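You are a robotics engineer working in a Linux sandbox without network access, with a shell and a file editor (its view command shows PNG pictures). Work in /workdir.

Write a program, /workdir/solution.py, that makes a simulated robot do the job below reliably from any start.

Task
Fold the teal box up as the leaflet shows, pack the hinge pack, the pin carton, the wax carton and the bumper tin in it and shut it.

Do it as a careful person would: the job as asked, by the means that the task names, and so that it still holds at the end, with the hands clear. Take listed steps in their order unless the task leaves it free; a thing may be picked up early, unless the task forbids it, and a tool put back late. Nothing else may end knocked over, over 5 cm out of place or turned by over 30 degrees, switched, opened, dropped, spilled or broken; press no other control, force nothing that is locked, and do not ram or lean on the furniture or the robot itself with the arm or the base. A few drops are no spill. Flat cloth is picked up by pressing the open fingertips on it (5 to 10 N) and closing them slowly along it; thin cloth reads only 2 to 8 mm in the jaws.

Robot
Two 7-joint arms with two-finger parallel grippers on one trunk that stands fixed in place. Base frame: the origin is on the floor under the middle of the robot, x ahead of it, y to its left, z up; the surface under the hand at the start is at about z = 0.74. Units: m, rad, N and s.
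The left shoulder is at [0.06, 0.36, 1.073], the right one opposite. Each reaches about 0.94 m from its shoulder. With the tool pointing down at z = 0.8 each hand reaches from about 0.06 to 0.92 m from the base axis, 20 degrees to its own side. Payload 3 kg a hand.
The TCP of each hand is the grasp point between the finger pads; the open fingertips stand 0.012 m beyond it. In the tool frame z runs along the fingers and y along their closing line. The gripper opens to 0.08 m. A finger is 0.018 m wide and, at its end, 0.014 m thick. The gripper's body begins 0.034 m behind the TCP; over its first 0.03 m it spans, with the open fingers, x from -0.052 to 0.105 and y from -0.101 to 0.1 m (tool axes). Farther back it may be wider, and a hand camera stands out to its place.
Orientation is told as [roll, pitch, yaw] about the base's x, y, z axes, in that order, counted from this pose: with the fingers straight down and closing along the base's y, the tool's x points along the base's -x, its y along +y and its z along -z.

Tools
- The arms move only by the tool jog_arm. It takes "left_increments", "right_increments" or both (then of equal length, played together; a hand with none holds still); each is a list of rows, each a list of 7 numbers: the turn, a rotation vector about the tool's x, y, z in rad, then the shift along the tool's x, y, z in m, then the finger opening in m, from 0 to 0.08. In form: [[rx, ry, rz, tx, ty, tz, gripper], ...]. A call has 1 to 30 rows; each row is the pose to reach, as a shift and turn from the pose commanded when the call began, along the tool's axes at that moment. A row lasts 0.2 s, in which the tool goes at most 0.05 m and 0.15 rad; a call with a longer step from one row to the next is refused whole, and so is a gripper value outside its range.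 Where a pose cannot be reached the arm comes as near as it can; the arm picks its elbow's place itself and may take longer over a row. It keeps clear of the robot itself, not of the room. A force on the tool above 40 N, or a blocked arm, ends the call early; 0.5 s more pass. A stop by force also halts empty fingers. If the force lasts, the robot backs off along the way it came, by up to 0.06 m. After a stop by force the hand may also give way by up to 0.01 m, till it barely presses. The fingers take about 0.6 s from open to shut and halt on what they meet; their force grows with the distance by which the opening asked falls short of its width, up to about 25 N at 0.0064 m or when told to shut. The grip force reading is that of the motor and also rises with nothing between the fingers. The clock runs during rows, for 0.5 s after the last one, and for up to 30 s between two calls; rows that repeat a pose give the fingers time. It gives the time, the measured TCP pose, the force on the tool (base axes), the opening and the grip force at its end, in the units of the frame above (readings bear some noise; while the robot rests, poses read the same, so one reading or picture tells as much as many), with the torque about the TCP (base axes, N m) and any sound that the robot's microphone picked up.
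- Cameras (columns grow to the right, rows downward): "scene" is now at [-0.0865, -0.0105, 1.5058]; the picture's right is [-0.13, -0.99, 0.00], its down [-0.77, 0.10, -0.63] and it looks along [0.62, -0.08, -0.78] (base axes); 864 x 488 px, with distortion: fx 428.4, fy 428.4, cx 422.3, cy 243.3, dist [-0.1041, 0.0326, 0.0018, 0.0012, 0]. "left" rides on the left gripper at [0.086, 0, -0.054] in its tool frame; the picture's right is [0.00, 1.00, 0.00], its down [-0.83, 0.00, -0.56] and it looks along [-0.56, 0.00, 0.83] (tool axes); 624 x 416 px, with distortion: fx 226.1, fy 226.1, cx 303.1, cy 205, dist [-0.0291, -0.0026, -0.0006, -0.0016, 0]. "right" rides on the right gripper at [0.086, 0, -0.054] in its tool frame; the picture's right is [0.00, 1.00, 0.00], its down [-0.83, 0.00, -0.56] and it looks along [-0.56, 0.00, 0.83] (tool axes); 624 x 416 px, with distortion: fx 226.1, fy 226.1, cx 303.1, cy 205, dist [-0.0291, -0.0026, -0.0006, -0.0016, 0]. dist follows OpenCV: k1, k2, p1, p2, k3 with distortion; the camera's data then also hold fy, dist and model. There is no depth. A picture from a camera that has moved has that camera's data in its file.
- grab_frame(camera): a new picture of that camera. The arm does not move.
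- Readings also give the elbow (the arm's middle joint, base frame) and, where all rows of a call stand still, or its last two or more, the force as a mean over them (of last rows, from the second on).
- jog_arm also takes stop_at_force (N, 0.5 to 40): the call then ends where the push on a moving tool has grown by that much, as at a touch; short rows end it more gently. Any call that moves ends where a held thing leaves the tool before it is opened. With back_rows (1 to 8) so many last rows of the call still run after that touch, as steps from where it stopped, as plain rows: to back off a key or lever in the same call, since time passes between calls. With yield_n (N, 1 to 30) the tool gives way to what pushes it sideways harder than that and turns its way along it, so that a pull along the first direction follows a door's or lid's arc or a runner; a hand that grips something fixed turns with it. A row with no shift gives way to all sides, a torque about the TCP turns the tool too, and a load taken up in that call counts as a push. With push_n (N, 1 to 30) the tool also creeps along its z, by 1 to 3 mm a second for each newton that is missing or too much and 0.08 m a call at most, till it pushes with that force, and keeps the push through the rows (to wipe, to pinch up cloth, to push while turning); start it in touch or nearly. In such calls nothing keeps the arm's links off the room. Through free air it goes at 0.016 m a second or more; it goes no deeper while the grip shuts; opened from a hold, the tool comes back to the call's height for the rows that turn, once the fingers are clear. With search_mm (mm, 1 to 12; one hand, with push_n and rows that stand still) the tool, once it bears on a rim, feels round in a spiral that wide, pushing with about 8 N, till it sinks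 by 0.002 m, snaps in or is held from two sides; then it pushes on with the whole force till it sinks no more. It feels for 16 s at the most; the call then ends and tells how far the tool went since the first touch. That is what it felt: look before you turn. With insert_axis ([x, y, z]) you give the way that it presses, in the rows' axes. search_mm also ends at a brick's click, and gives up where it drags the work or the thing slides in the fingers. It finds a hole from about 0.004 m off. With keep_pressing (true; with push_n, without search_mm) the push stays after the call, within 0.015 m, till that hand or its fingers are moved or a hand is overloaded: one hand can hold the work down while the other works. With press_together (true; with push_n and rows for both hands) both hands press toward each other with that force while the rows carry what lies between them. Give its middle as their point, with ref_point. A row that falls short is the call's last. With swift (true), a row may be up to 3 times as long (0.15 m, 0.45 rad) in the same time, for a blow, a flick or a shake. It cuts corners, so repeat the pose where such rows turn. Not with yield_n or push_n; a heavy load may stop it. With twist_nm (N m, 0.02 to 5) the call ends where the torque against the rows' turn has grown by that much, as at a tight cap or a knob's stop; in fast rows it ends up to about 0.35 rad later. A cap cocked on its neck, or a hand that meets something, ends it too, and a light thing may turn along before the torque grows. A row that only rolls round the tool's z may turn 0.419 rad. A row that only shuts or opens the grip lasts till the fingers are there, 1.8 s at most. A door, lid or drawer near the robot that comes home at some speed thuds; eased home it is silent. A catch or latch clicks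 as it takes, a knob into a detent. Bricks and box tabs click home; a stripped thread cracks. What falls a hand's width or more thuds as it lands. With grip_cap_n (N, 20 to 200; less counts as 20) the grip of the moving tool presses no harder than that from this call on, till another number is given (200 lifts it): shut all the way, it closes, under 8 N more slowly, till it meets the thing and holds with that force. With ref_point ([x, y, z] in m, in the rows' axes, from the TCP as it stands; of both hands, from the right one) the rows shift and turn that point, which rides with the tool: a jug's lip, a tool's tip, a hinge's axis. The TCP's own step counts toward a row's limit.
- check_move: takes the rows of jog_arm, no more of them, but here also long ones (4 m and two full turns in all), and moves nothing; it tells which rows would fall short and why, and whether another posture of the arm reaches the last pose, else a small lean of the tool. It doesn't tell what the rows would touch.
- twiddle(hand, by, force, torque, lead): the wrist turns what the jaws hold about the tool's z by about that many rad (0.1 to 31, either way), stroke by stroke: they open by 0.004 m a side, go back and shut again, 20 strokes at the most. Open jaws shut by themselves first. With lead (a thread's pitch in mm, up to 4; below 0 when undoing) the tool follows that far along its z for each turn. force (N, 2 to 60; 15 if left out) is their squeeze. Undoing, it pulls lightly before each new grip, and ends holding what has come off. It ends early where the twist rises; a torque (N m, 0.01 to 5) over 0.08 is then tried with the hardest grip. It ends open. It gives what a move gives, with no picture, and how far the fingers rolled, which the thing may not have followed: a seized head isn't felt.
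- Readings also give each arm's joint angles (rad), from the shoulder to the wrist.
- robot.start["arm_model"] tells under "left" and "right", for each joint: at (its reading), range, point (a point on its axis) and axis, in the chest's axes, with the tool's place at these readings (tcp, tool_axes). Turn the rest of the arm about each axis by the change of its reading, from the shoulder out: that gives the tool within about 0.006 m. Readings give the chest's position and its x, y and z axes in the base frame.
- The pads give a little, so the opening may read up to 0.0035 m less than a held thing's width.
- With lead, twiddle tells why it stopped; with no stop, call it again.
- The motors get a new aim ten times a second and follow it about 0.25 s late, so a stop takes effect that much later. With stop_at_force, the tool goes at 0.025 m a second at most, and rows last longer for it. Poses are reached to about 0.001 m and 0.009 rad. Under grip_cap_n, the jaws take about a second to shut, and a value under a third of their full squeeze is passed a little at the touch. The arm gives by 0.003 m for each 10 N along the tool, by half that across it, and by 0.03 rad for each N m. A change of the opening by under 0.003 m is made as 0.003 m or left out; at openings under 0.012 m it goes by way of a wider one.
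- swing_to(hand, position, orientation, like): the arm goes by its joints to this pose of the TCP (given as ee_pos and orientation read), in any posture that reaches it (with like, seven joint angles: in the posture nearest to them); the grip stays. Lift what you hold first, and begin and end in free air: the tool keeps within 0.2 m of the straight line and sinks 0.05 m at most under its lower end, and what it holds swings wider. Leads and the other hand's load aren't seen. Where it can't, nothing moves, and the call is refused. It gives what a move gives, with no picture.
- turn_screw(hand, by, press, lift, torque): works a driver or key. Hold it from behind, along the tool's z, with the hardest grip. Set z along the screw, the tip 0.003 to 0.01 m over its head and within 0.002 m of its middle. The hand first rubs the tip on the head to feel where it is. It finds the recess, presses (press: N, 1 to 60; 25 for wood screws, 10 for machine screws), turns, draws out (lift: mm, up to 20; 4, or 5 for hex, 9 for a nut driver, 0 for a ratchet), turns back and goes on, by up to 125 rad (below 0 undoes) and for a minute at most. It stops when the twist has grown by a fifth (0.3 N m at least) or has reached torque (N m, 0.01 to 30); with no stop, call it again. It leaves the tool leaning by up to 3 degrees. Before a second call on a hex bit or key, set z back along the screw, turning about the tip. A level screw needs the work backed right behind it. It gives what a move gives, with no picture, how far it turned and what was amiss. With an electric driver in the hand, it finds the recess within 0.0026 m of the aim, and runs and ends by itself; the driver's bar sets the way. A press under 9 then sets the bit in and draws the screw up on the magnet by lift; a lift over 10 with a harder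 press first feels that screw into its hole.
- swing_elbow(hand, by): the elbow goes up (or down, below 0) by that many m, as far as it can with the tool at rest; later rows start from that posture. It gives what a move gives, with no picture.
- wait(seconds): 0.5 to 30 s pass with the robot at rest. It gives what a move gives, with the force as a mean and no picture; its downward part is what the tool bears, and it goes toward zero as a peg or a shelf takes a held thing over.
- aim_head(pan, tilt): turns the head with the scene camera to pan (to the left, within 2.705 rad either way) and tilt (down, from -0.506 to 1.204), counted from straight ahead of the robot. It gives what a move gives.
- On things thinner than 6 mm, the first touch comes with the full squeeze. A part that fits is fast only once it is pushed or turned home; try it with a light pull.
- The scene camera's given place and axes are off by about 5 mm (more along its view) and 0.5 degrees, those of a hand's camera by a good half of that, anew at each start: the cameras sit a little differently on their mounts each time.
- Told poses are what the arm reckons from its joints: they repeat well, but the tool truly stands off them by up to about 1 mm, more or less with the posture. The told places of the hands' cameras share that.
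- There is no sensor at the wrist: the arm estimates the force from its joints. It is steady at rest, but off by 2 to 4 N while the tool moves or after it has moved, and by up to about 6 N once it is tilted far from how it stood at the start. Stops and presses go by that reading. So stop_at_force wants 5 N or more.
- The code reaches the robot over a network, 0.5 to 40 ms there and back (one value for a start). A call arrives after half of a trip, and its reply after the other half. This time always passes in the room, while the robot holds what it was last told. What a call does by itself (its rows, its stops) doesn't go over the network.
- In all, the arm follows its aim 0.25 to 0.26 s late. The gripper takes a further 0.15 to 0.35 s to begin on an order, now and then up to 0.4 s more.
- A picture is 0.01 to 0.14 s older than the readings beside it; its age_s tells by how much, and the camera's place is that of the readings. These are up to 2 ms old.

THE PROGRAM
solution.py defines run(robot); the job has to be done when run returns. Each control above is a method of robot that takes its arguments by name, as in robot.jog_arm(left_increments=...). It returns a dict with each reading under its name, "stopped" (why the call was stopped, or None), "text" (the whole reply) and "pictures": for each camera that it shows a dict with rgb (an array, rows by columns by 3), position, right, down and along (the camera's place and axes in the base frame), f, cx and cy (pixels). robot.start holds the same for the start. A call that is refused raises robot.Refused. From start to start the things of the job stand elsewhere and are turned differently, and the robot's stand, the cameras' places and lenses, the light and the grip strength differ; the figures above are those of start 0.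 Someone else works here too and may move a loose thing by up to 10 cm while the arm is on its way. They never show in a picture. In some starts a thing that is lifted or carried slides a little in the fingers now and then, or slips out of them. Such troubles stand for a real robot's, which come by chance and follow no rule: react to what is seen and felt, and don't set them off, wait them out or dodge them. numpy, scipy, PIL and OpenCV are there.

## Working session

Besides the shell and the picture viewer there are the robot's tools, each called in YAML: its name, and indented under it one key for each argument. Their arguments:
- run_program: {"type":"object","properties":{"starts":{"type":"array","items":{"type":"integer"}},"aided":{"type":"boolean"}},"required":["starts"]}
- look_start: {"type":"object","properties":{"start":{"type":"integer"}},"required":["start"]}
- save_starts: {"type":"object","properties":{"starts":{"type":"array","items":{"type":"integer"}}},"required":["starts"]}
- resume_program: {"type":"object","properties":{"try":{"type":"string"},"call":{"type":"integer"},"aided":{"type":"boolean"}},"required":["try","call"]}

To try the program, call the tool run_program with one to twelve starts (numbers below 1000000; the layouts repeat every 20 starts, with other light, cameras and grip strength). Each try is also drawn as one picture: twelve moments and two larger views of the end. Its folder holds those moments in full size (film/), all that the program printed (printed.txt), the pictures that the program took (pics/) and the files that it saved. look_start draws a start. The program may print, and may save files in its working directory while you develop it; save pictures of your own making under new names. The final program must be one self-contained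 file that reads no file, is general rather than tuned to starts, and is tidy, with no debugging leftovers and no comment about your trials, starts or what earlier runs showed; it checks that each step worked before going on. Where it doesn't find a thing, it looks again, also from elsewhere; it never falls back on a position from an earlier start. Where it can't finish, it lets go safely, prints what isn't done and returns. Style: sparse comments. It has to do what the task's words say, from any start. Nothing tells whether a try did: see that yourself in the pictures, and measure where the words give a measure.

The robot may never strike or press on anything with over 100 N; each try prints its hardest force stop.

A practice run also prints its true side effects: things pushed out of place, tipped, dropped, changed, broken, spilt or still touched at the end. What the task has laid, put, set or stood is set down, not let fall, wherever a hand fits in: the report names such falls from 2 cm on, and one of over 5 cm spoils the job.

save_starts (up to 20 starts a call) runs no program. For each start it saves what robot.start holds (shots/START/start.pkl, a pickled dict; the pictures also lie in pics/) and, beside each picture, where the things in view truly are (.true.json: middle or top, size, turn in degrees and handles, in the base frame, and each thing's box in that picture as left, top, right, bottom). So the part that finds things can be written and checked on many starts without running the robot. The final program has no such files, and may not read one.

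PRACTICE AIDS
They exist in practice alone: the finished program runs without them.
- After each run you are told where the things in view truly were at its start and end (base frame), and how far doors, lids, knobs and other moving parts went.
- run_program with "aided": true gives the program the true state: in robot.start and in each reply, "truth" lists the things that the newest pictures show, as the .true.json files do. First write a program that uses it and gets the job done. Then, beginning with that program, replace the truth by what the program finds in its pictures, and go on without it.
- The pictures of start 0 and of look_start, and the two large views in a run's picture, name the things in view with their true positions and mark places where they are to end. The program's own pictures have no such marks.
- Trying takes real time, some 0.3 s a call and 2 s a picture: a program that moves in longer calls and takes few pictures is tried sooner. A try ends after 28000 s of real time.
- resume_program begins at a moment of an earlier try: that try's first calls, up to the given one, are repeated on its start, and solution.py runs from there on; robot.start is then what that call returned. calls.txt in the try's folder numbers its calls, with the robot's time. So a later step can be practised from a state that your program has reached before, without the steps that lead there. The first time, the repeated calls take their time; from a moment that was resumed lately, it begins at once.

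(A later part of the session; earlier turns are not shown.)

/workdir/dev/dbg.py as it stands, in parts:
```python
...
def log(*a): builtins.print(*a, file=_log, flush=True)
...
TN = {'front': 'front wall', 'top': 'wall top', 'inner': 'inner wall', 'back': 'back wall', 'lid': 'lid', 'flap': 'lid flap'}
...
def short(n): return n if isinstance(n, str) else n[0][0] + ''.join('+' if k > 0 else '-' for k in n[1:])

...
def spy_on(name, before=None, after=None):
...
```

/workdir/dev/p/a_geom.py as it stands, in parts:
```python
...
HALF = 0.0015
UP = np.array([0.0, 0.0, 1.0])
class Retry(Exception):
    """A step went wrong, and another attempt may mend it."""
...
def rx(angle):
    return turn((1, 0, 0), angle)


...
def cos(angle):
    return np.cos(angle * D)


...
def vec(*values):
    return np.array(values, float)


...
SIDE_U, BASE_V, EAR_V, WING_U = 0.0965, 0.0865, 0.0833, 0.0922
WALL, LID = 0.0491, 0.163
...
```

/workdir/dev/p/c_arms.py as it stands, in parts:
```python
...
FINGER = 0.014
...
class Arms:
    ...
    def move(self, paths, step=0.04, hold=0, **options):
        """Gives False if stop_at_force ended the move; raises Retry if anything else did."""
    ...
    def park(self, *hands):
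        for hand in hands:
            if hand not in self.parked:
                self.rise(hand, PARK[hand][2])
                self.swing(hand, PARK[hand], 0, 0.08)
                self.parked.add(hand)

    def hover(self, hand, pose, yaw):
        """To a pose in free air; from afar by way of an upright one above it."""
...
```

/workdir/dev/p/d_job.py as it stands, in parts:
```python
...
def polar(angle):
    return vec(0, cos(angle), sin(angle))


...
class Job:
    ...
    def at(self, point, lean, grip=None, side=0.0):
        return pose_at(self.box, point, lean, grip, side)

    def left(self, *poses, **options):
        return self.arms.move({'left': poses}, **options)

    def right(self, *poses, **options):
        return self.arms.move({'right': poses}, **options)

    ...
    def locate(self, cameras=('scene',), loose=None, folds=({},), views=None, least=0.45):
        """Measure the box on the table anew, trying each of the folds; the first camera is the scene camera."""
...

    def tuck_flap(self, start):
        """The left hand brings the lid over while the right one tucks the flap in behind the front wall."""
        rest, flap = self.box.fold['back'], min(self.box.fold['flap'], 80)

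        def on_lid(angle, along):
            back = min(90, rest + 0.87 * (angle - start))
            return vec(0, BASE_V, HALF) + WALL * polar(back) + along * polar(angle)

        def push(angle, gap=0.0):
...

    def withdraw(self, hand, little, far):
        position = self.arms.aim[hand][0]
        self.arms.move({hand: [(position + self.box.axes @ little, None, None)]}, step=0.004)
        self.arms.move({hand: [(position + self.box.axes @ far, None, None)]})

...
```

```bash
cd /workdir; cat dev/dbg.py dev/mk.py dev/sheet.py; cat runs/059*/log.txt | sed -E 's/ q=\[[^]]*\]//g' | cut -c1-260; ls runs/059*/ runs/059*/pics
```

```text
# ================================================================ debug only
import builtins, pickle, zlib, base64, time, traceback
np.set_printoptions(precision=4, suppress=True, linewidth=220)
_log = open('log.txt', 'w')
def log(*a): builtins.print(*a, file=_log, flush=True)
def print(*a):
    builtins.print(*a); log('!!', *a)
SIDE = {-1: 'left', 1: 'right'}
TN = {'front': 'front wall', 'top': 'wall top', 'inner': 'inner wall', 'back': 'back wall', 'lid': 'lid', 'flap': 'lid flap'}
for _s in (-1, 1):
    TN['side', _s] = SIDE[_s] + ' side'; TN['wing', _s] = SIDE[_s] + ' lid wing'
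    TN['ear', _s, -1] = SIDE[_s] + ' front ear'; TN['ear', _s, 1] = SIDE[_s] + ' back ear'
def short(n): return n if isinstance(n, str) else n[0][0] + ''.join('+' if k > 0 else '-' for k in n[1:])

class Spy:
    def __init__(s, robot):
        s.r, s.start, s.Refused, s.n, s.T, s.clock = robot, robot.start, robot.Refused, CALL0, {}, robot.start['clock']
    when = 0
    def __getattr__(s, name):
        def call(**k):
            s.n += 1
            try:
                r = getattr(s.r, name)(**k)
            except s.Refused as e:
                log(f'#{s.n} REFUSED', name, str(e)[:300], {a: b for a, b in k.items() if 'incre' not in a}); raise
            s.clock = r.get('clock', s.clock)
            if name == 'grab_frame' and r.get('truth') is not None:
                if s.clock > s.when + 1: s.T = {n: t for n, t in s.T.items() if 'now' not in t}
                s.when = s.clock
                s.T.update({t['name']: t for t in r['truth']}); s.fresh = {t['name'] for t in r['truth']}
            extra = [l for l in r['text'].split('\n') if l and not l.startswith(('stopped', 'stops so far', 'clock', 'left_', 'right_', 'chest', 'head', 'left joints', 'right joints'))]
            if name in ('jog_arm', 'swing_to'):
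                hs = [h for h in HANDS if h + '_increments' in k or k.get('hand') == h]
                o = f'#{s.n} t={s.clock:.0f} {name[:3]}'
                for h in hs:
                    o += f" {h[0].upper()} p={np.round(r[h + '_ee_pos'], 3)} F={np.round(r[h + '_force'])} g={r[h + '_grip_width']:.4f} q={np.round(r[h + '_joint angles'], 1)}"
                if name == 'swing_to':
                    d = abs(np.array(k['like']) - r[k['hand'] + '_joint angles']).max()
                    if d > 0.6: o += f" LIKE {np.round(k['like'], 1)}"
                log(o, 'STOP ' + r['stopped'][:110] if r['stopped'] else '', [e[:170] for e in extra] or '')
            return r
        return call

def tell(job, tag, box=None):
    box = box or job.box
    T = job.robot.T
    o = f'== {tag} #{job.robot.n} est {np.round(box.origin, 4)} yaw {box.yaw:.1f} found {getattr(box, "found", 0):.2f}'
    if 'teal box' in T:
        t = T['teal box']
        o += f" err {np.round((box.world(HALF * UP) - t['centre']) * 1000)} dyaw {wrap(box.yaw - t['yaw']):.1f} tilt {t['tilt']}"
    for n in HINGES:
        t = T.get('teal box ' + TN[n], {}).get('now')
        if (abs(box.fold[n]) > 3 or t and abs(t) > 3) and not (n in TRAY and box.fold['front'] > 80 and tag != 'x' and (t is None or abs(box.fold[n] - t) < 4)):
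            o += f' {short(n)}={box.fold[n]:.0f}' + (f'/{t:.0f}' if t is not None else '')
    log(o)

def spy_on(name, before=None, after=None):
    old = getattr(Job, name)
    def new(self, *a, **k):
        if before: before(self, *a, **k)
        r = old(self, *a, **k)
        if after: after(self, r, *a, **k)
        return r
    setattr(Job, name, new)

_fit = fit_box
LAST = []
def fit_box(*a, **k):
    b = _fit(*a, **k); LAST[:] = [b]; return b
_find = Thing.find
def find(self, view, wanted, floor=TABLE):
    p, sc = _find(self, view, wanted, floor)
    t = JOB[0].robot.T.get(self.name)
    if p is not None or view.camera == 'scene':
        log(f'   see {self.name} {view.camera} {p} {sc:.2f}', f"true {t['centre']} {t['yaw']} {t['tilt']}" if t else '')
    return p, sc
Thing.find = find
JOB = []
def dump(job, step):
    names = lambda ts: [t.name for t in ts]
    st = dict(box=job.box and (job.box.origin, job.box.axes, job.box.fold), fixes=job.fixes, held=job.held, calibrated=job.calibrated,
              places={t.name: p for t, p in job.places.items()}, packed=names(job.packed), sighted=names(job.sighted),
              bench=job.bench and {k: (v.origin if isinstance(v, Box) else v) for k, v in vars(job.bench).items()},
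              arms={k: v for k, v in vars(job.arms).items() if k not in ('robot', 'reply')}, step=step, call=job.robot.n)
    open(f'state_{job.robot.n:04d}_{step}.txt', 'w').write(base64.b64encode(zlib.compress(pickle.dumps(st))).decode())
    log(f'######## {step} at call {job.robot.n} t={job.robot.clock:.0f} cpu {time.process_time():.0f}')
STEPS = ['survey', 'fold_sides', 'fold_ears', 'roll_front', 'fold_lid', 'pack', 'shut']
for _n in STEPS:
    spy_on(_n, before=lambda j, n=_n: dump(j, n))
spy_on('locate', after=lambda j, r, *a, **k: tell(j, 'locate'))
spy_on('survey', after=lambda j, r: (tell(j, 'survey'), log('bench', j.bench.near, j.bench.right, j.bench.left)))
spy_on('calibrate', after=lambda j, r: (tell(j, 'calibrate'), log({c: np.round(f * 1000, 1) for c, f in j.fixes.items()})))
spy_on('check_hold', after=lambda j, r: (tell(j, 'hold', LAST[0]), log('   held', j.held[0], 'pitch', np.arcsin(LAST[0].axes[2, 1]) / D)))
for _n in ('fold_aloft', 'crease_side', 'fold_ear', 'crease_wing', 'press', 'slide_blank', 'let_go'):
    spy_on(_n, before=lambda j, *a, n=_n, **k: log('--', n, a[:2]))
spy_on('take', before=lambda j, t, w: log('-- take', t.name, w.hand, f'c={w.cost:.1f} yaw={w.yaw:.0f} lean={w.lean} op={w.opening:.3f}', j.places[t]))
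spy_on('put', before=lambda j, t, w, *a: log('-- put', t.name, w.hand, f'yaw={w.yaw:.0f}', *a))

def run(robot):
    job = Job(Spy(robot)); JOB[:] = [job]
    steps = job.steps()
    if STATE:
        st = pickle.loads(zlib.decompress(base64.b64decode(STATE)))
        by = {t.name: t for t in THINGS}
        job.box = st['box'] and Box(*st['box']); job.fixes, job.held, job.calibrated = st['fixes'], st['held'], st['calibrated']
        job.places = {by[n]: p for n, p in st['places'].items()}
        job.packed, job.sighted = {by[n] for n in st['packed']}, {by[n] for n in st['sighted']}
        job.bench = Bench.__new__(Bench); vars(job.bench).update({k: (Box(v, np.eye(3)) if k.endswith('_place') else v) for k, v in st['bench'].items()})
        job.arms.table_corner = vec(job.bench.near, job.bench.right)
        vars(job.arms).update(st['arms'])
        steps = steps[STEPS.index(st['step']):]
    if UNTIL:
        steps = [s for s in steps if job.steps().index(s) <= STEPS.index(UNTIL)]
    if TRIES:
        steps = [(a, b, min(c, TRIES)) for a, b, c in steps]
    try:
        job.perform(steps)
    except Exception:
        print(traceback.format_exc())
    log('end t', job.robot.clock, 'cpu', time.process_time())
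"""mk.py [final] [from=RUN:STEP[:k]] [until=STEP] [tries=N]"""
import sys,glob
a=dict(x.split('=') if '=' in x else (x,1) for x in sys.argv[1:])
s=''.join(open(f).read() for f in sorted(glob.glob('/workdir/dev/p/*.py')))
if 'final' not in a:
    state,call='',0
    if 'from' in a:
        run,step,*k=a['from'].split(':')
        f=sorted(glob.glob(f'/workdir/runs/{run}*/state_*_{step}.txt'))[int(k[0]) if k else 0]
        state=open(f).read(); call=int(f.split('state_')[1][:4]); print('resume',f.split('/')[3],'call',call)
    s+=f"\nSTATE={state!r}\nCALL0={call}\nUNTIL={a.get('until','')!r}\nTRIES={int(a.get('tries',0))}\n"+open('/workdir/dev/dbg.py').read()
compile(s,'s','exec')
open('/workdir/solution.py','w').write(s)
import sys,glob,os
from PIL import Image, ImageDraw
run=sys.argv[1]
run=sorted(glob.glob(f'/workdir/runs/{run}*'))[0]
sel=sys.argv[2] if len(sys.argv)>2 else ''
cols=int(sys.argv[3]) if len(sys.argv)>3 else 3
fs=sorted(glob.glob(run+'/pics/*.png'))
fs=[f for f in fs if not os.path.basename(f).startswith('000')]
if sel and sel!='all':
    if ':' in sel:
        a,b=sel.split(':'); fs=fs[int(a) if a else None:int(b) if b else None]
    else:
        fs=[f for f in fs if any(k in os.path.basename(f) for k in sel.split(','))]
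w=min(1872//cols,936); h=w*2//3
W=Image.new('RGB',(w*cols,h*((len(fs)+cols-1)//cols)))
for i,f in enumerate(fs):
    im=Image.open(f).convert('RGB')
    if 'scene' in f: im=im.crop((222,110,642,390))
    else: im=im.rotate(180)
    im=im.resize((w,h),Image.LANCZOS).point(lambda x:int(255*(x/255)**0.7))
    ImageDraw.Draw(im).text((4,4),os.path.basename(f),fill=(255,0,0))
    W.paste(im,((i%cols)*w,(i//cols)*h))
W.save('/tmp/s.png'); print(len(fs))
######## shut at call 372 t=734 cpu 0
#373 t=736 jog L p=[ 0.421 -0.172  1.12 ] F=[-1. -0. -1.] g=0.0797  
#374 t=738 swi L p=[0.42  0.301 1.12 ] F=[2. 0. 0.] g=0.0797  
#375 t=741 swi R p=[ 0.459 -0.297  1.07 ] F=[ 1. -2.  0.] g=0.0800  
#376 t=742 jog R p=[ 0.459 -0.298  0.993] F=[-2. -1. -0.] g=0.0800  
== locate #378 est [ 0.459  -0.2063  0.74  ] yaw -0.3 found 0.75 err [1. 1. 1.] dyaw -0.3 tilt 0 back=38/36 lid=-3 flap=53 e-+=89/88 w-=91 e++=89/87 w+=90
#379 t=744 jog R p=[ 0.459 -0.298  1.08 ] F=[ 0. -1. -1.] g=0.0800  
#380 t=746 swi R p=[ 0.419 -0.521  1.08 ] F=[-1. -0.  0.] g=0.0800  
#381 t=748 swi L p=[0.461 0.125 1.07 ] F=[-1.  2. -2.] g=0.0797  
#382 t=750 jog L p=[0.46  0.124 0.975] F=[-0. -1.  0.] g=0.0797  
#383 t=751 jog L p=[0.461 0.125 0.834] F=[ 0. -0.  1.] g=0.0797  
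#384 t=753 jog L p=[0.46  0.09  0.827] F=[-0. -0. -1.] g=0.0797  
#385 t=756 jog L p=[0.46  0.01  0.887] F=[ 1. -0. -2.] g=0.0796  
== locate #386 est [ 0.4596 -0.2059  0.74  ] yaw 0.1 found 0.76 err [2. 1. 1.] dyaw 0.1 tilt 0 back=64/63 flap=50/51 e-+=89/88 w-=91/91 e++=89/88 w+=90/89
#387 t=759 jog L p=[ 0.46  -0.087  0.906] F=[-0.  1. -1.] g=0.0796  
== locate #388 est [ 0.4597 -0.2064  0.74  ] yaw 0.0 found 0.67 err [2. 1. 1.] dyaw 0.0 tilt 0 back=83/89 lid=14/6 flap=52/51 e-+=89/90 w-=91/91 e++=89/90 w+=90/89
#389 t=761 jog L p=[ 0.46  -0.149  0.888] F=[ 1.  1. -0.] g=0.0797  
== locate #390 est [ 0.4597 -0.2118  0.74  ] yaw -0.1 found 0.62 err [2. 0. 1.] dyaw -0.1 tilt 0 back=83/90 lid=38/27 flap=44/51 e-+=89/90 w-=91/91 e++=89/90 w+=90/89
#391 t=764 jog L p=[ 0.46  -0.16   0.846] F=[ 0. -0.  2.] g=0.0797  
== locate #392 est [ 0.4597 -0.216   0.74  ] yaw -0.3 found 0.63 err [ 2. -0.  1.] dyaw -0.3 tilt 0 back=83/90 lid=59/48 flap=38/51 e-+=89/90 w-=91/91 e++=89/90 w+=90/89
#393 t=766 jog L p=[ 0.46  -0.149  0.812] F=[0. 2. 0.] g=0.0796  
#394 t=767 jog L p=[ 0.46  -0.149  0.805] F=[-1. -1.  2.] g=0.0798  
#395 t=768 swi R p=[ 0.459 -0.429  1.07 ] F=[ 1. -2.  0.] g=0.0800  
#396 t=770 jog R p=[ 0.46  -0.429  0.914] F=[-1. -2. -1.] g=0.0450  
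#397 t=772 jog R p=[ 0.459 -0.334  0.838] F=[ 1. -2.  1.] g=0.0300  
#398 t=774 jog R p=[ 0.459 -0.317  0.823] F=[ 1. -6.  0.] g=0.0296  
#399 t=779 jog L p=[ 0.461 -0.156  0.808] F=[-7. 15. 23.] g=0.0789 R p=[ 0.459 -0.324  0.798] F=[ 3. -6.  6.] g=0.0300  
#400 t=780 jog R p=[ 0.459 -0.332  0.797] F=[ 1. -1.  0.] g=0.0300  
#401 t=782 jog R p=[ 0.459 -0.422  0.855] F=[-0. -1. -0.] g=0.0300  
#402 t=783 jog L p=[ 0.46  -0.153  0.807] F=[-1. -1. -0.] g=0.0797  
#403 t=784 jog L p=[ 0.46  -0.108  0.895] F=[-0.  0. -1.] g=0.0797  
#404 t=786 jog L p=[ 0.46  -0.108  1.12 ] F=[-1.  0. -1.] g=0.0797  
#405 t=789 swi L p=[0.42 0.3  1.12] F=[-0. -0.  0.] g=0.0797  
#406 t=791 jog R p=[ 0.459 -0.422  1.06 ] F=[ 1. -3. -1.] g=0.0300  
#407 t=793 swi R p=[ 0.459 -0.306  1.071] F=[ 0. -2. -0.] g=0.0300  
#408 t=795 jog R p=[ 0.459 -0.306  0.992] F=[-1. -1.  0.] g=0.0800  
== locate #410 est [ 0.4597 -0.2147  0.74  ] yaw -0.3 found 0.70 err [1. 1. 1.] dyaw -0.3 tilt 0 top=84/90 inner=96/89 back=52 lid=41/44 flap=52/51 e-+=89 w-=91/91 e++=89 w+=90/89
!! Trouble in the step "shut the lid": the flap has not gone in
-- let_go ()
#411 t=797 jog R p=[ 0.459 -0.306  0.992] F=[-1. -1.  0.] g=0.0800  
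#412 t=798 jog R p=[ 0.459 -0.306  1.062] F=[ 0. -1. -2.] g=0.0800  
#413 t=800 swi R p=[ 0.42 -0.52  1.08] F=[-0. -1. -1.] g=0.0800  
#414 t=801 jog R p=[ 0.42 -0.52  1.08] F=[-0. -1. -0.] g=0.0800  
######## shut at call 414 t=801 cpu 2
#415 t=803 swi R p=[ 0.459 -0.305  1.07 ] F=[ 0. -2.  1.] g=0.0800  
#416 t=804 jog R p=[ 0.459 -0.305  0.992] F=[ 0. -1.  0.] g=0.0800  
== locate #418 est [ 0.4601 -0.2146  0.74  ] yaw -0.3 found 0.70 err [1. 1. 1.] dyaw -0.3 tilt 0 top=84/90 inner=96/89 back=52 lid=41/44 flap=53/51 e-+=89 w-=91/91 e++=89 w+=90/89
#419 t=806 jog R p=[ 0.459 -0.305  1.081] F=[ 0. -1. -1.] g=0.0800  
#420 t=809 swi R p=[ 0.42 -0.52  1.08] F=[-0.  0.  0.] g=0.0800  
#421 t=811 swi L p=[ 0.461 -0.039  1.07 ] F=[-0.  1. -1.] g=0.0797  
#422 t=813 jog L p=[ 0.461 -0.04   1.045] F=[ 1. -0.  0.] g=0.0797  
#423 t=814 jog L p=[ 0.46  -0.039  0.905] F=[-0.  0. -1.] g=0.0797  
#424 t=816 jog L p=[ 0.461 -0.061  0.897] F=[ 0.  0. -1.] g=0.0797  
#425 t=819 jog L p=[ 0.461 -0.146  0.886] F=[-1.  0.  0.] g=0.0797  
== locate #426 est [ 0.4606 -0.2144  0.74  ] yaw -0.0 found 0.58 err [2. 2. 1.] dyaw -0.0 tilt 0 top=84/90 back=68/66 lid=54/56 flap=57/51 e-+=89/88 w-=91/91 e++=89/88 w+=90/89
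#427 t=821 jog L p=[ 0.465 -0.163  0.881] F=[ 2. -0.  2.] g=0.0797 STOP stopped in row 7 (left hand): the force on the tool passed its limit at 49 N (the readings are from after the  
!! Trouble in the step "shut the lid": stopped in row 7 (left hand): the force on the tool passed its limit at 49 N (the readings are from after the stop); the commanded pose is now the measured one
-- let_go ()
#428 t=823 jog L p=[ 0.464 -0.162  0.88 ] F=[ 0. -0.  1.] g=0.0798  
#429 t=824 jog L p=[ 0.464 -0.115  0.931] F=[ 0. -1. -1.] g=0.0797  
#430 t=826 jog L p=[ 0.465 -0.117  1.119] F=[-0. -1. -1.] g=0.0797  
#431 t=828 swi L p=[0.42 0.3  1.12] F=[ 0.  0. -1.] g=0.0797  
#432 t=829 jog L p=[0.42 0.3  1.12] F=[-0. -0. -1.] g=0.0797  
!! Not done: shut the lid
end t 828.8 cpu 2.947387572
runs/059_start19/:
calls.txt
film
film.png
log.txt
pics
printed.txt
solution.py
state_0372_shut.txt
state_0414_shut.txt

runs/059_start19/pics:
425_left.json
425_left.png
430_scene.json
430_scene.png
431_right.json
431_right.png
439_scene.json
439_scene.png
441_scene.json
441_scene.png
443_scene.json
443_scene.png
445_scene.json
445_scene.png
462_scene.json
462_scene.png
463_right.json
463_right.png
470_scene.json
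470_scene.png
471_right.json
471_right.png
479_scene.json
479_scene.png
```

```bash
cd /workdir; python dev/sheet.py 059 all 3; cat runs/059*/printed.txt | tail -60; ls runs/059*/film
```

```text
12
Trouble in the step "shut the lid": the flap has not gone in
Trouble in the step "shut the lid": stopped in row 7 (left hand): the force on the tool passed its limit at 49 N (the readings are from after the stop); the commanded pose is now the measured one
Not done: shut the lid
00_734s.png
01_742s.png
02_756s.png
03_756s.png
04_759s.png
05_761s.png
06_764s.png
07_795s.png
08_804s.png
09_804s.png
10_819s.png
11_829s.png
```

View /tmp/s.png

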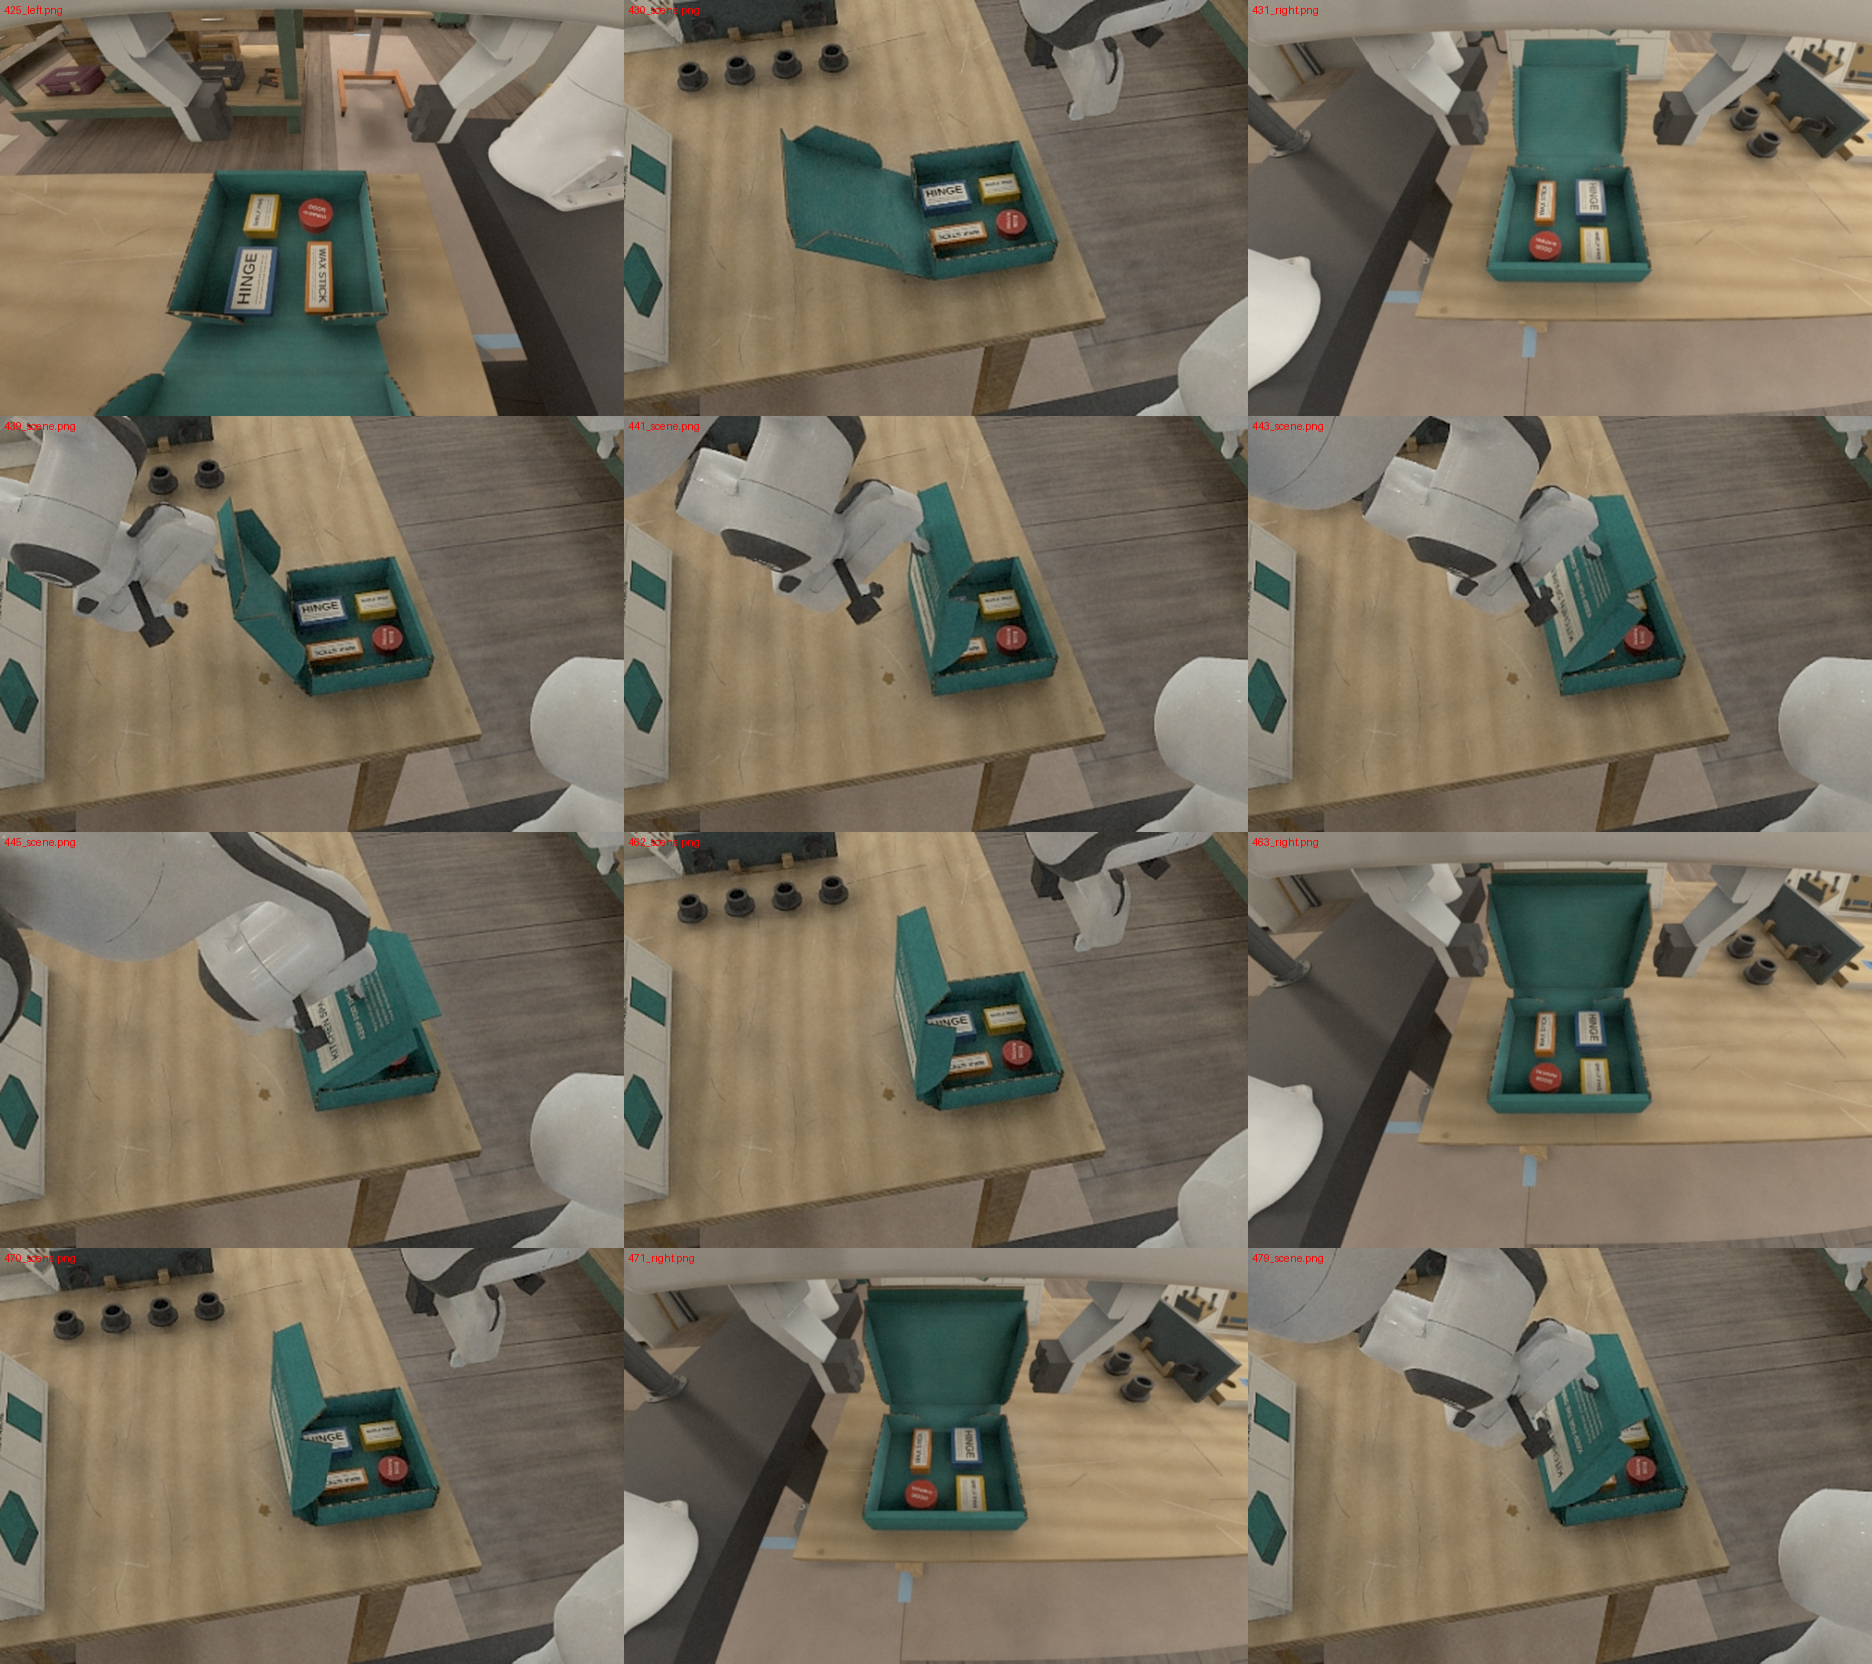

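View /workdir/runs/059_start19/film.png

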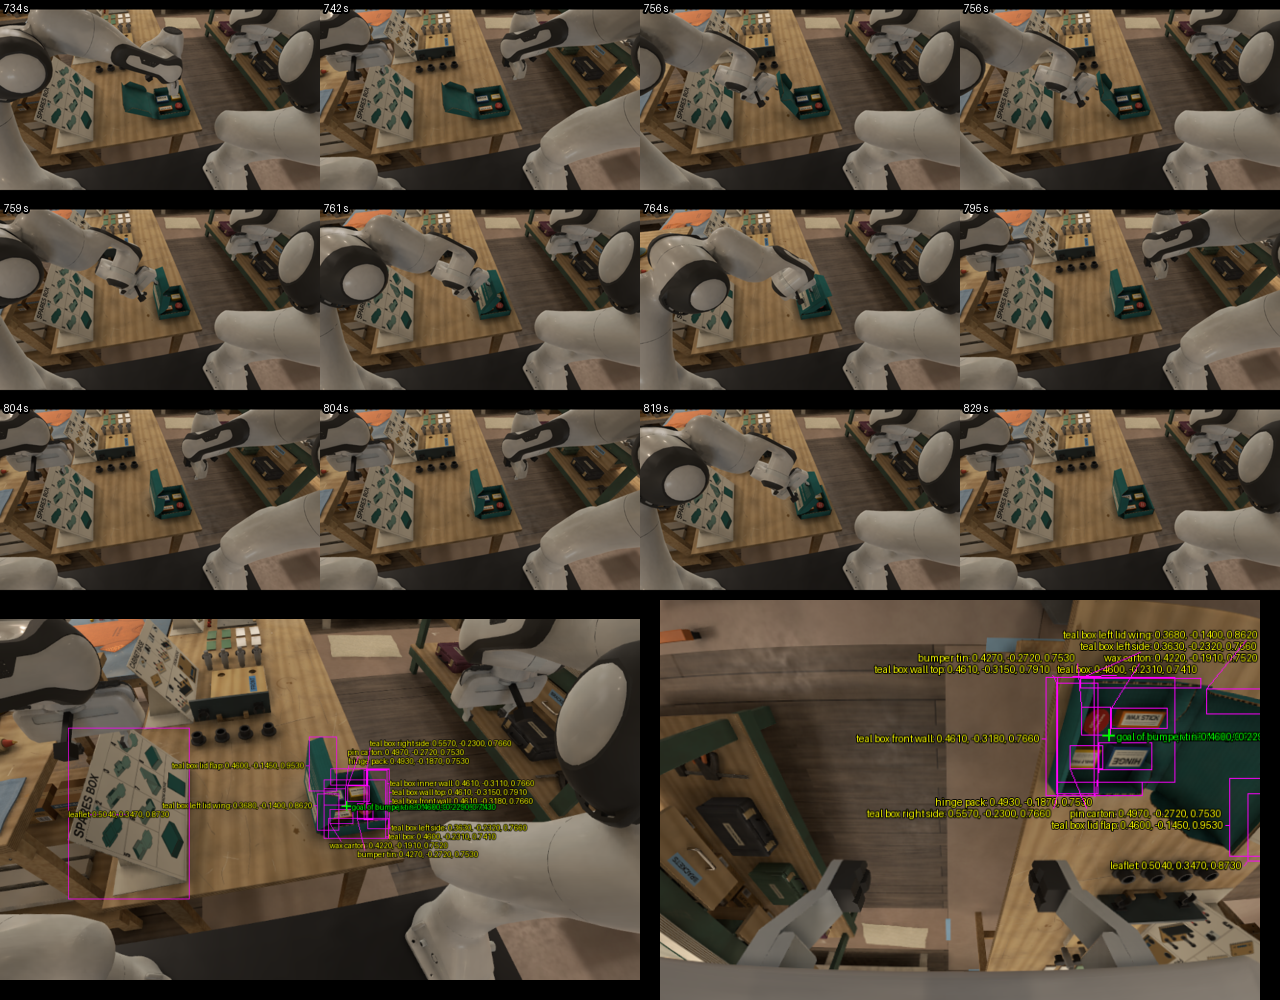

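```bash
cd /workdir; python - <<'EOF'
import re
p='dev/dbg.py'; s=open(p).read()
s=s.replace("""                log(o, 'STOP ' + r['stopped'][:110] if r['stopped'] else '', [e[:170] for e in extra] or '')
""","""                log(o, 'STOP ' + r['stopped'][:110] if r['stopped'] else '', [e[:170] for e in extra] or '')
                if SNAP and s.snapping and name == 'jog_arm':
                    T = {t['name']: t for t in s.r.grab_frame(camera='scene').get('truth') or []}; s.n += 1
                    log('     true', T.get('teal box', {}).get('centre'), T.get('teal box', {}).get('tilt'), *[f"{short(n)}={T['teal box ' + TN[n]]['now']:.0f}" for n in ('back', 'lid', 'flap', 'top', ('wing', -1), ('wing', 1)) if 'teal box ' + TN[n] in T])
""").replace("    when = 0\n","    when = 0\n    snapping = False\n")
s=s.replace("spy_on('take',","spy_on('tuck_flap', before=lambda j, *a: setattr(j.robot, 'snapping', True), after=lambda j, *a: setattr(j.robot, 'snapping', False))\nspy_on('take',",1)
open(p,'w').write(s)
p='dev/mk.py'; s=open(p).read()
s=s.replace("\\nTRIES=","\\nSNAP={int(a.get('snap',0))}\\nTRIES=")
open(p,'w').write(s)

p='dev/p/d_job.py'; s=open(p).read()
a=s.index("    def tuck_flap(self, start):"); b=s.index("    def withdraw(self")
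s=s[:a]+'''    def on_lid(self, angle, along, back=90):
        return vec(0, BASE_V, HALF) + WALL * polar(back) + along * polar(angle)

    def saddle(self, angle, gap=0.0, lift=0.0):
        """Pose of the left hand with one finger behind the top of the back wall and the other on the lid."""
        behind = vec(0, BASE_V + HALF, WALL - 0.008)
        depth = HALF + (self.on_lid(angle, 0) - behind) @ polar(angle - 90)
        lean = 180 - angle + np.arcsin(depth / 0.08) / D
        return self.at(behind + (0, gap, lift), rx(-lean), 0.08, 0.04)

    def swing_lid(self, start):
        """Push the lid over with one finger till it is nearly down."""
        rest, flap = self.box.fold['back'], self.box.fold['flap']

        def push(angle, gap=0.0):
            marks = (35, 60, 120, 130, 140, 150, 156)
            along = np.interp(angle, marks, (0.15, 0.15, 0.15, 0.135, 0.115, 0.1, 0.092))
            lean = np.interp(angle, marks, (44, 50, 50, 42, 33, 26, 22))
            point = self.on_lid(angle, along, min(90, rest + 0.87 * (angle - start)))
            return self.at(point + (HALF + gap) * polar(angle - 90), rx(-lean), 0.08, -0.04 - FINGER)

        position, axes, _ = push(start)
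        overhang = max(0, 0.013 * cos(start)) + max(0, 0.04 * cos(start + flap))
        behind = position + self.box.axes @ (0, overhang + 0.022, 0.008)
        self.arms.hover('left', (behind + 0.14 * UP, axes, 0.08), 0)
        self.left((behind, axes, None))
        self.left(push(start, 0.008), push(start), step=0.01)
        stages = [start] + [a for a in (65, 95, 120, 140, 150) if a > start + 5]
        for a, b in zip(stages, stages[1:]):
            self.left(*map(push, np.linspace(a, b, 7)), step=0.012)
            back = min(88, rest + 0.87 * (b - start))
            if self.locate(loose={'back': 10, 'lid': 10, 'flap': 10}, folds=[{'back': back, 'lid': b - back}],
                           least=0.25) > 0.02:
                raise Retry('the box slides away')

    def tuck_flap(self, start):
        """The left hand brings the lid down while the right one tucks the flap in behind the front wall."""
        def tuck(angle, bend, gap=0.0):
            along = np.interp(angle, (156, 164, 168, 172), (0.028, 0.026, 0.021, 0.011))
            point = self.on_lid(angle, LID) + along * polar(angle + bend) + (HALF + gap) * polar(angle + bend - 90)
            return self.at(point, rx(35), 0.03, 0.015 + FINGER)

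        flap = min(self.box.fold['flap'], 80)
        self.arms.park('right')
        self.swing_lid(start)
        low = 156
        self.left(self.saddle(low, 0.006, 0.002), step=0.008)
        self.left(self.saddle(low), step=0.004)

        position, axes, opening = tuck(low, flap, 0.03)
        self.arms.hover('right', (position + self.box.axes @ (0, -0.08, 0.05), axes, opening), 0)
        self.right((position, axes, None), tuck(low, flap), step=0.02)
        self.right(*[tuck(low, bend) for bend in np.linspace(flap, 112, 5)], step=0.004, hold=1)
        for a in (160, 164, 167, 170, 173, 176):
            self.arms.move({'left': [self.saddle(a)], 'right': [tuck(min(a, 172), np.interp(a, (167, 172), (112, 104)))]}, step=0.002, hold=1)
        self.withdraw('right', (0, -0.01, 0.002), (0, -0.1, 0.06))
        self.withdraw('left', (0, 0.005, 0.012), (0, 0.05, 0.1))

'''+s[b:]
open(p,'w').write(s)
EOF
python dev/mk.py from=057:shut tries=1 snap=1
```

```text
resume 057_start19 call 372
```

resume_program:
  try: "057_start19"
  call: 372
  aided: true

```text
start 19: the program ran to its end; ended at 820 s after 79 calls; force stops 0; side effects: none; picture: runs/060_start19/film.png
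truly, at the start (base frame, m): teal box middle [0.463, -0.129, 0.741], turned 2.0 degrees; hinge pack middle [0.762, -0.076, 0.75], turned -93.0 degrees; teal box inside top [0.463, -0.127, 0.743], turned 2.0 degrees; pin carton middle [0.67, 0.16, 0.75], turned -141.0 degrees; wax carton middle [0.761, 0.145, 0.749], turned -106.0 degrees; bumper tin middle [0.653, -0.069, 0.75], turned -151.0 degrees; leaflet middle [0.504, 0.347, 0.873], turned 2.0 degrees; teal box right lid wing middle [0.565, 0.096, 0.741], turned to 0.0 degrees (shut 90.0, open 0.0); teal box right front ear middle [0.588, -0.236, 0.741], turned to -0.0 degrees (shut 90.0, open 0.0); teal box lid flap middle [0.451, 0.19, 0.741], turned to 0.0 degrees (shut 90.0, open 0.0); teal box lid middle [0.455, 0.089, 0.741], turned to 0.0 degrees (shut 90.0, open 0.0); teal box inner wall middle [0.47, -0.295, 0.741], turned to -0.0 degrees (shut 90.0, open 0.0); teal box wall top middle [0.469, -0.268, 0.741], turned to -0.0 degrees (shut 90.0, open 0.0); teal box right back ear middle [0.58, -0.013, 0.741], turned to 0.0 degrees (shut 90.0, open 0.0); teal box front wall middle [0.467, -0.24, 0.741], turned to -0.0 degrees (shut 90.0, open 0.0); teal box right side middle [0.584, -0.124, 0.741], turned to 0.0 degrees (shut 90.0, open 0.0)
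truly, at the end (base frame, m): teal box middle [0.459, -0.217, 0.741], turned 0.0 degrees; hinge pack middle [0.493, -0.173, 0.753], turned -90.0 degrees; teal box inside top [0.459, -0.215, 0.743], turned 0.0 degrees; pin carton middle [0.495, -0.259, 0.753], turned -90.0 degrees; wax carton middle [0.422, -0.178, 0.752], turned 90.0 degrees; bumper tin middle [0.426, -0.259, 0.753], turned 164.0 degrees; leaflet middle [0.504, 0.347, 0.873], turned 2.0 degrees; teal box wall top middle [0.459, -0.301, 0.791], turned to 85.5 degrees (shut 90.0, open 0.0); teal box front wall middle [0.459, -0.304, 0.766], turned to 89.4 degrees (shut 90.0, open 0.0); teal box left front ear middle [0.392, -0.3, 0.766], turned to 89.6 degrees (shut 90.0, open 0.0); teal box inner wall middle [0.459, -0.297, 0.767], turned to 93.6 degrees (shut 90.0, open 0.0); teal box lid flap middle [0.459, -0.292, 0.767], turned to 86.0 degrees (shut 90.0, open 0.0); teal box lid middle [0.459, -0.21, 0.789], turned to 93.7 degrees (shut 90.0, open 0.0); teal box left lid wing middle [0.367, -0.213, 0.77], turned to 90.7 degrees (shut 90.0, open 0.0); teal box left side middle [0.362, -0.217, 0.766], turned to 89.4 degrees (shut 90.0, open 0.0)
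truly, parts that move: teal box right lid wing turns from 90 (shut) to 0 (open) degrees: 0 at the start, 0 to 89.3 on the way, 89 at the end; teal box right front ear turns from 90 (shut) to 0 (open) degrees: -0 at the start, -0 to -0 on the way, -0 at the end; teal box lid flap turns from 90 (shut) to 0 (open) degrees: 0 at the start, 0 to 106.2 on the way, 86 at the end; teal box lid turns from 90 (shut) to 0 (open) degrees: 0 at the start, -0.8 to 93.7 on the way, 93.7 at the end; teal box inner wall turns from 90 (shut) to 0 (open) degrees: -0 at the start, -0 to 93.6 on the way, 93.6 at the end; teal box wall top turns from 90 (shut) to 0 (open) degrees: -0 at the start, -0 to 85.5 on the way, 85.5 at the end; teal box right back ear turns from 90 (shut) to 0 (open) degrees: 0 at the start, 0 to 90.1 on the way, 89.4 at the end; teal box front wall turns from 90 (shut) to 0 (open) degrees: -0 at the start, -0 to 89.4 on the way, 89.4 at the end
The box is folded, packed and shut.
```

```bash
cd /workdir; cat runs/060*/log.txt | sed -E 's/ q=\[[^]]*\]//g; s/ e-\+=.*w\+=[0-9\/]*//' | cut -c1-200 | tail -n +12
```

```text
     true [0.458, -0.207, 0.741] 0 back=36 lid=-1 flap=50 top=86 w-=91 w+=89
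#385 t=752 jog L p=[0.461 0.125 0.834] F=[ 0. -1.  0.] g=0.0797  
     true [0.458, -0.207, 0.741] 0 back=36 lid=-1 flap=50 w-=91 w+=89
#387 t=753 jog L p=[0.46  0.091 0.826] F=[-0.  0. -2.] g=0.0797  
     true [0.458, -0.207, 0.741] 0 back=36 lid=-1 flap=51 w-=91 w+=89
#389 t=756 jog L p=[0.461 0.01  0.887] F=[ 2.  1. -2.] g=0.0796  
     true [0.458, -0.207, 0.741] 0 back=63 lid=2 flap=51 top=86 w-=91 w+=89
== locate #391 est [ 0.4595 -0.2059  0.74  ] yaw 0.1 found 0.76 err [2. 1. 1.] dyaw 0.1 tilt 0 back=65/63 flap=51/51
#392 t=760 jog L p=[ 0.46  -0.087  0.906] F=[-0.  1. -1.] g=0.0796  
     true [0.458, -0.207, 0.741] 0 back=89 lid=6 flap=51 top=86 w-=91 w+=89
== locate #394 est [ 0.4598 -0.2063  0.74  ] yaw 0.1 found 0.67 err [2. 1. 1.] dyaw 0.1 tilt 0 back=83/89 lid=14/6 flap=51/51
#395 t=762 jog L p=[ 0.46  -0.15   0.887] F=[ 1.  2. -0.] g=0.0797  
     true [0.458, -0.21, 0.741] 0 back=90 lid=28 flap=51 top=86 w-=91 w+=89
== locate #397 est [ 0.4599 -0.2104  0.74  ] yaw -0.1 found 0.60 err [ 2. -0.  1.] dyaw -0.1 tilt 0 back=84/90 lid=38/28 flap=45/51
#398 t=764 jog L p=[ 0.46  -0.158  0.847] F=[-0. -0.  1.] g=0.0797  
     true [0.459, -0.213, 0.741] 0 back=90 lid=48 flap=51 top=86 w-=91 w+=89
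== locate #400 est [ 0.46   -0.2132  0.74  ] yaw -0.2 found 0.62 err [ 1. -0.  1.] dyaw -0.2 tilt 0 back=83/90 lid=59/48 flap=38/51
#401 t=766 jog L p=[ 0.46  -0.158  0.829] F=[-0. -1.  1.] g=0.0798  
     true [0.459, -0.216, 0.741] 0 back=90 lid=59 flap=51 top=86 w-=91 w+=89
== locate #403 est [ 0.4603 -0.2159  0.74  ] yaw -0.2 found 0.63 err [1. 0. 1.] dyaw -0.2 tilt 0 back=83/90 lid=69/59 flap=36/51
#404 t=767 jog L p=[ 0.46  -0.149  0.814] F=[ 0. -0.  2.] g=0.0797  
     true [0.459, -0.216, 0.741] 0 back=90 lid=62 flap=51 top=86 w-=91 w+=89
#406 t=768 jog L p=[ 0.46  -0.156  0.812] F=[0. 1. 1.] g=0.0796  
     true [0.459, -0.22, 0.741] 0 back=90 lid=64 flap=51 top=86 w-=91 w+=89
#408 t=769 swi R p=[ 0.46  -0.429  1.07 ] F=[-0. -2.  0.] g=0.0800  
#409 t=771 jog R p=[ 0.46  -0.429  0.914] F=[ 1. -2. -1.] g=0.0450  
     true [0.459, -0.22, 0.741] 0 back=90 lid=64 flap=51 top=86 w-=91 w+=89
#411 t=773 jog R p=[ 0.46  -0.334  0.838] F=[ 0. -3.  0.] g=0.0299  
     true [0.459, -0.22, 0.741] 0 back=90 lid=65 flap=62 top=86 w+=89
#413 t=776 jog R p=[ 0.46  -0.314  0.822] F=[ 1. -6. -0.] g=0.0296  
     true [0.459, -0.218, 0.741] 0 back=85 lid=72 flap=103 top=86 w+=89
#415 t=777 jog L p=[ 0.461 -0.157  0.811] F=[-1.  3.  1.] g=0.0800 R p=[ 0.46  -0.315  0.813] F=[-1. -5.  1.] g=0.0296  
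     true [0.459, -0.218, 0.741] 0 back=85 lid=75 flap=104 top=86 w+=89
#417 t=779 jog L p=[ 0.461 -0.159  0.809] F=[-0.  4.  3.] g=0.0800 R p=[ 0.46  -0.317  0.803] F=[ 1. -4.  0.] g=0.0296  
     true [0.459, -0.217, 0.741] 0 back=87 lid=77 flap=106 top=86 w+=89
#419 t=780 jog L p=[ 0.461 -0.161  0.808] F=[-2.  3.  3.] g=0.0797 R p=[ 0.46  -0.318  0.798] F=[ 1. -5. -1.] g=0.0295  
     true [0.459, -0.217, 0.741] 0 back=87 lid=78 flap=106 top=86 w+=89
#421 t=782 jog L p=[ 0.461 -0.163  0.808] F=[-3.  3.  6.] g=0.0796 R p=[ 0.46  -0.321  0.795] F=[ 1. -4. -3.] g=0.0295  
     true [0.459, -0.217, 0.741] 0 back=89 lid=78 flap=104 top=86 w+=89
#423 t=783 jog L p=[ 0.461 -0.164  0.808] F=[-2.  4.  7.] g=0.0796 R p=[ 0.46  -0.323  0.794] F=[ 1. -5. -4.] g=0.0293  
     true [0.459, -0.217, 0.741] 0 back=90 lid=79 flap=101 top=86 w+=89
#425 t=784 jog L p=[ 0.461 -0.165  0.807] F=[-2.  5. 12.] g=0.0796 R p=[ 0.459 -0.323  0.794] F=[ 0. -6. -5.] g=0.0291  
     true [0.459, -0.217, 0.741] 0 back=90 lid=80 flap=102 top=86 w+=89
#427 t=785 jog R p=[ 0.46  -0.332  0.798] F=[-0. -1. -1.] g=0.0300  
     true [0.459, -0.217, 0.741] 0 back=87 lid=89 flap=89 top=86 w+=89
#429 t=787 jog R p=[ 0.46  -0.421  0.855] F=[ 1. -2. -0.] g=0.0300  
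     true [0.459, -0.217, 0.741] 0 back=87 lid=89 flap=89 top=86 w-=91 w+=89
#431 t=789 jog L p=[ 0.461 -0.16   0.813] F=[-1. -0. -3.] g=0.0797  
     true [0.459, -0.217, 0.741] 0 back=87 lid=89 flap=89 top=86 w-=91 w+=89
#433 t=790 jog L p=[ 0.461 -0.114  0.9  ] F=[-1. -1. -1.] g=0.0797  
     true [0.459, -0.217, 0.741] 0 back=87 lid=89 flap=89 top=86 w+=89
#435 t=792 jog L p=[ 0.461 -0.114  1.12 ] F=[ 0. -0. -2.] g=0.0797  
#436 t=794 swi L p=[0.42 0.3  1.12] F=[ 1. -1. -1.] g=0.0797  
#437 t=796 jog R p=[ 0.46  -0.422  1.06 ] F=[-0. -1. -2.] g=0.0300  
#438 t=799 swi R p=[ 0.459 -0.306  1.07 ] F=[-0. -0. -2.] g=0.0300  
#439 t=800 jog R p=[ 0.46  -0.306  0.992] F=[ 0. -1.  1.] g=0.0800  
== locate #441 est [ 0.4599 -0.217   0.74  ] yaw -0.2 found 0.84 err [1. 0. 1.] dyaw -0.2 tilt 0 back=90 lid=87/89 flap=69/89
#442 t=802 jog R p=[ 0.459 -0.272  0.852] F=[ 0. -2.  1.] g=0.0601  
#443 t=805 jog R p=[ 0.459 -0.272  0.802] F=[ 0. -3.  3.] g=0.0601  
#445 t=812 jog R p=[ 0.459 -0.273  0.812] F=[ 0. -2. -1.] g=0.0601  
#446 t=814 jog R p=[ 0.46  -0.302  0.971] F=[ 0. -1. -0.] g=0.0601  
#447 t=816 jog R p=[ 0.461 -0.307  0.992] F=[ 0.  0. -0.] g=0.0800  
== locate #449 est [ 0.4595 -0.2162  0.74  ] yaw -0.1 found 0.83 err [1. 1. 1.] dyaw -0.1 tilt 0 back=90 lid=90/94 flap=88/86
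#450 t=818 jog R p=[ 0.46  -0.306  1.08 ] F=[ 1. -1. -0.] g=0.0800  
#451 t=820 swi R p=[ 0.421 -0.52   1.08 ] F=[-0. -0. -0.] g=0.0800  
!! The box is folded, packed and shut.
end t 819.9 cpu 3.216714306
```

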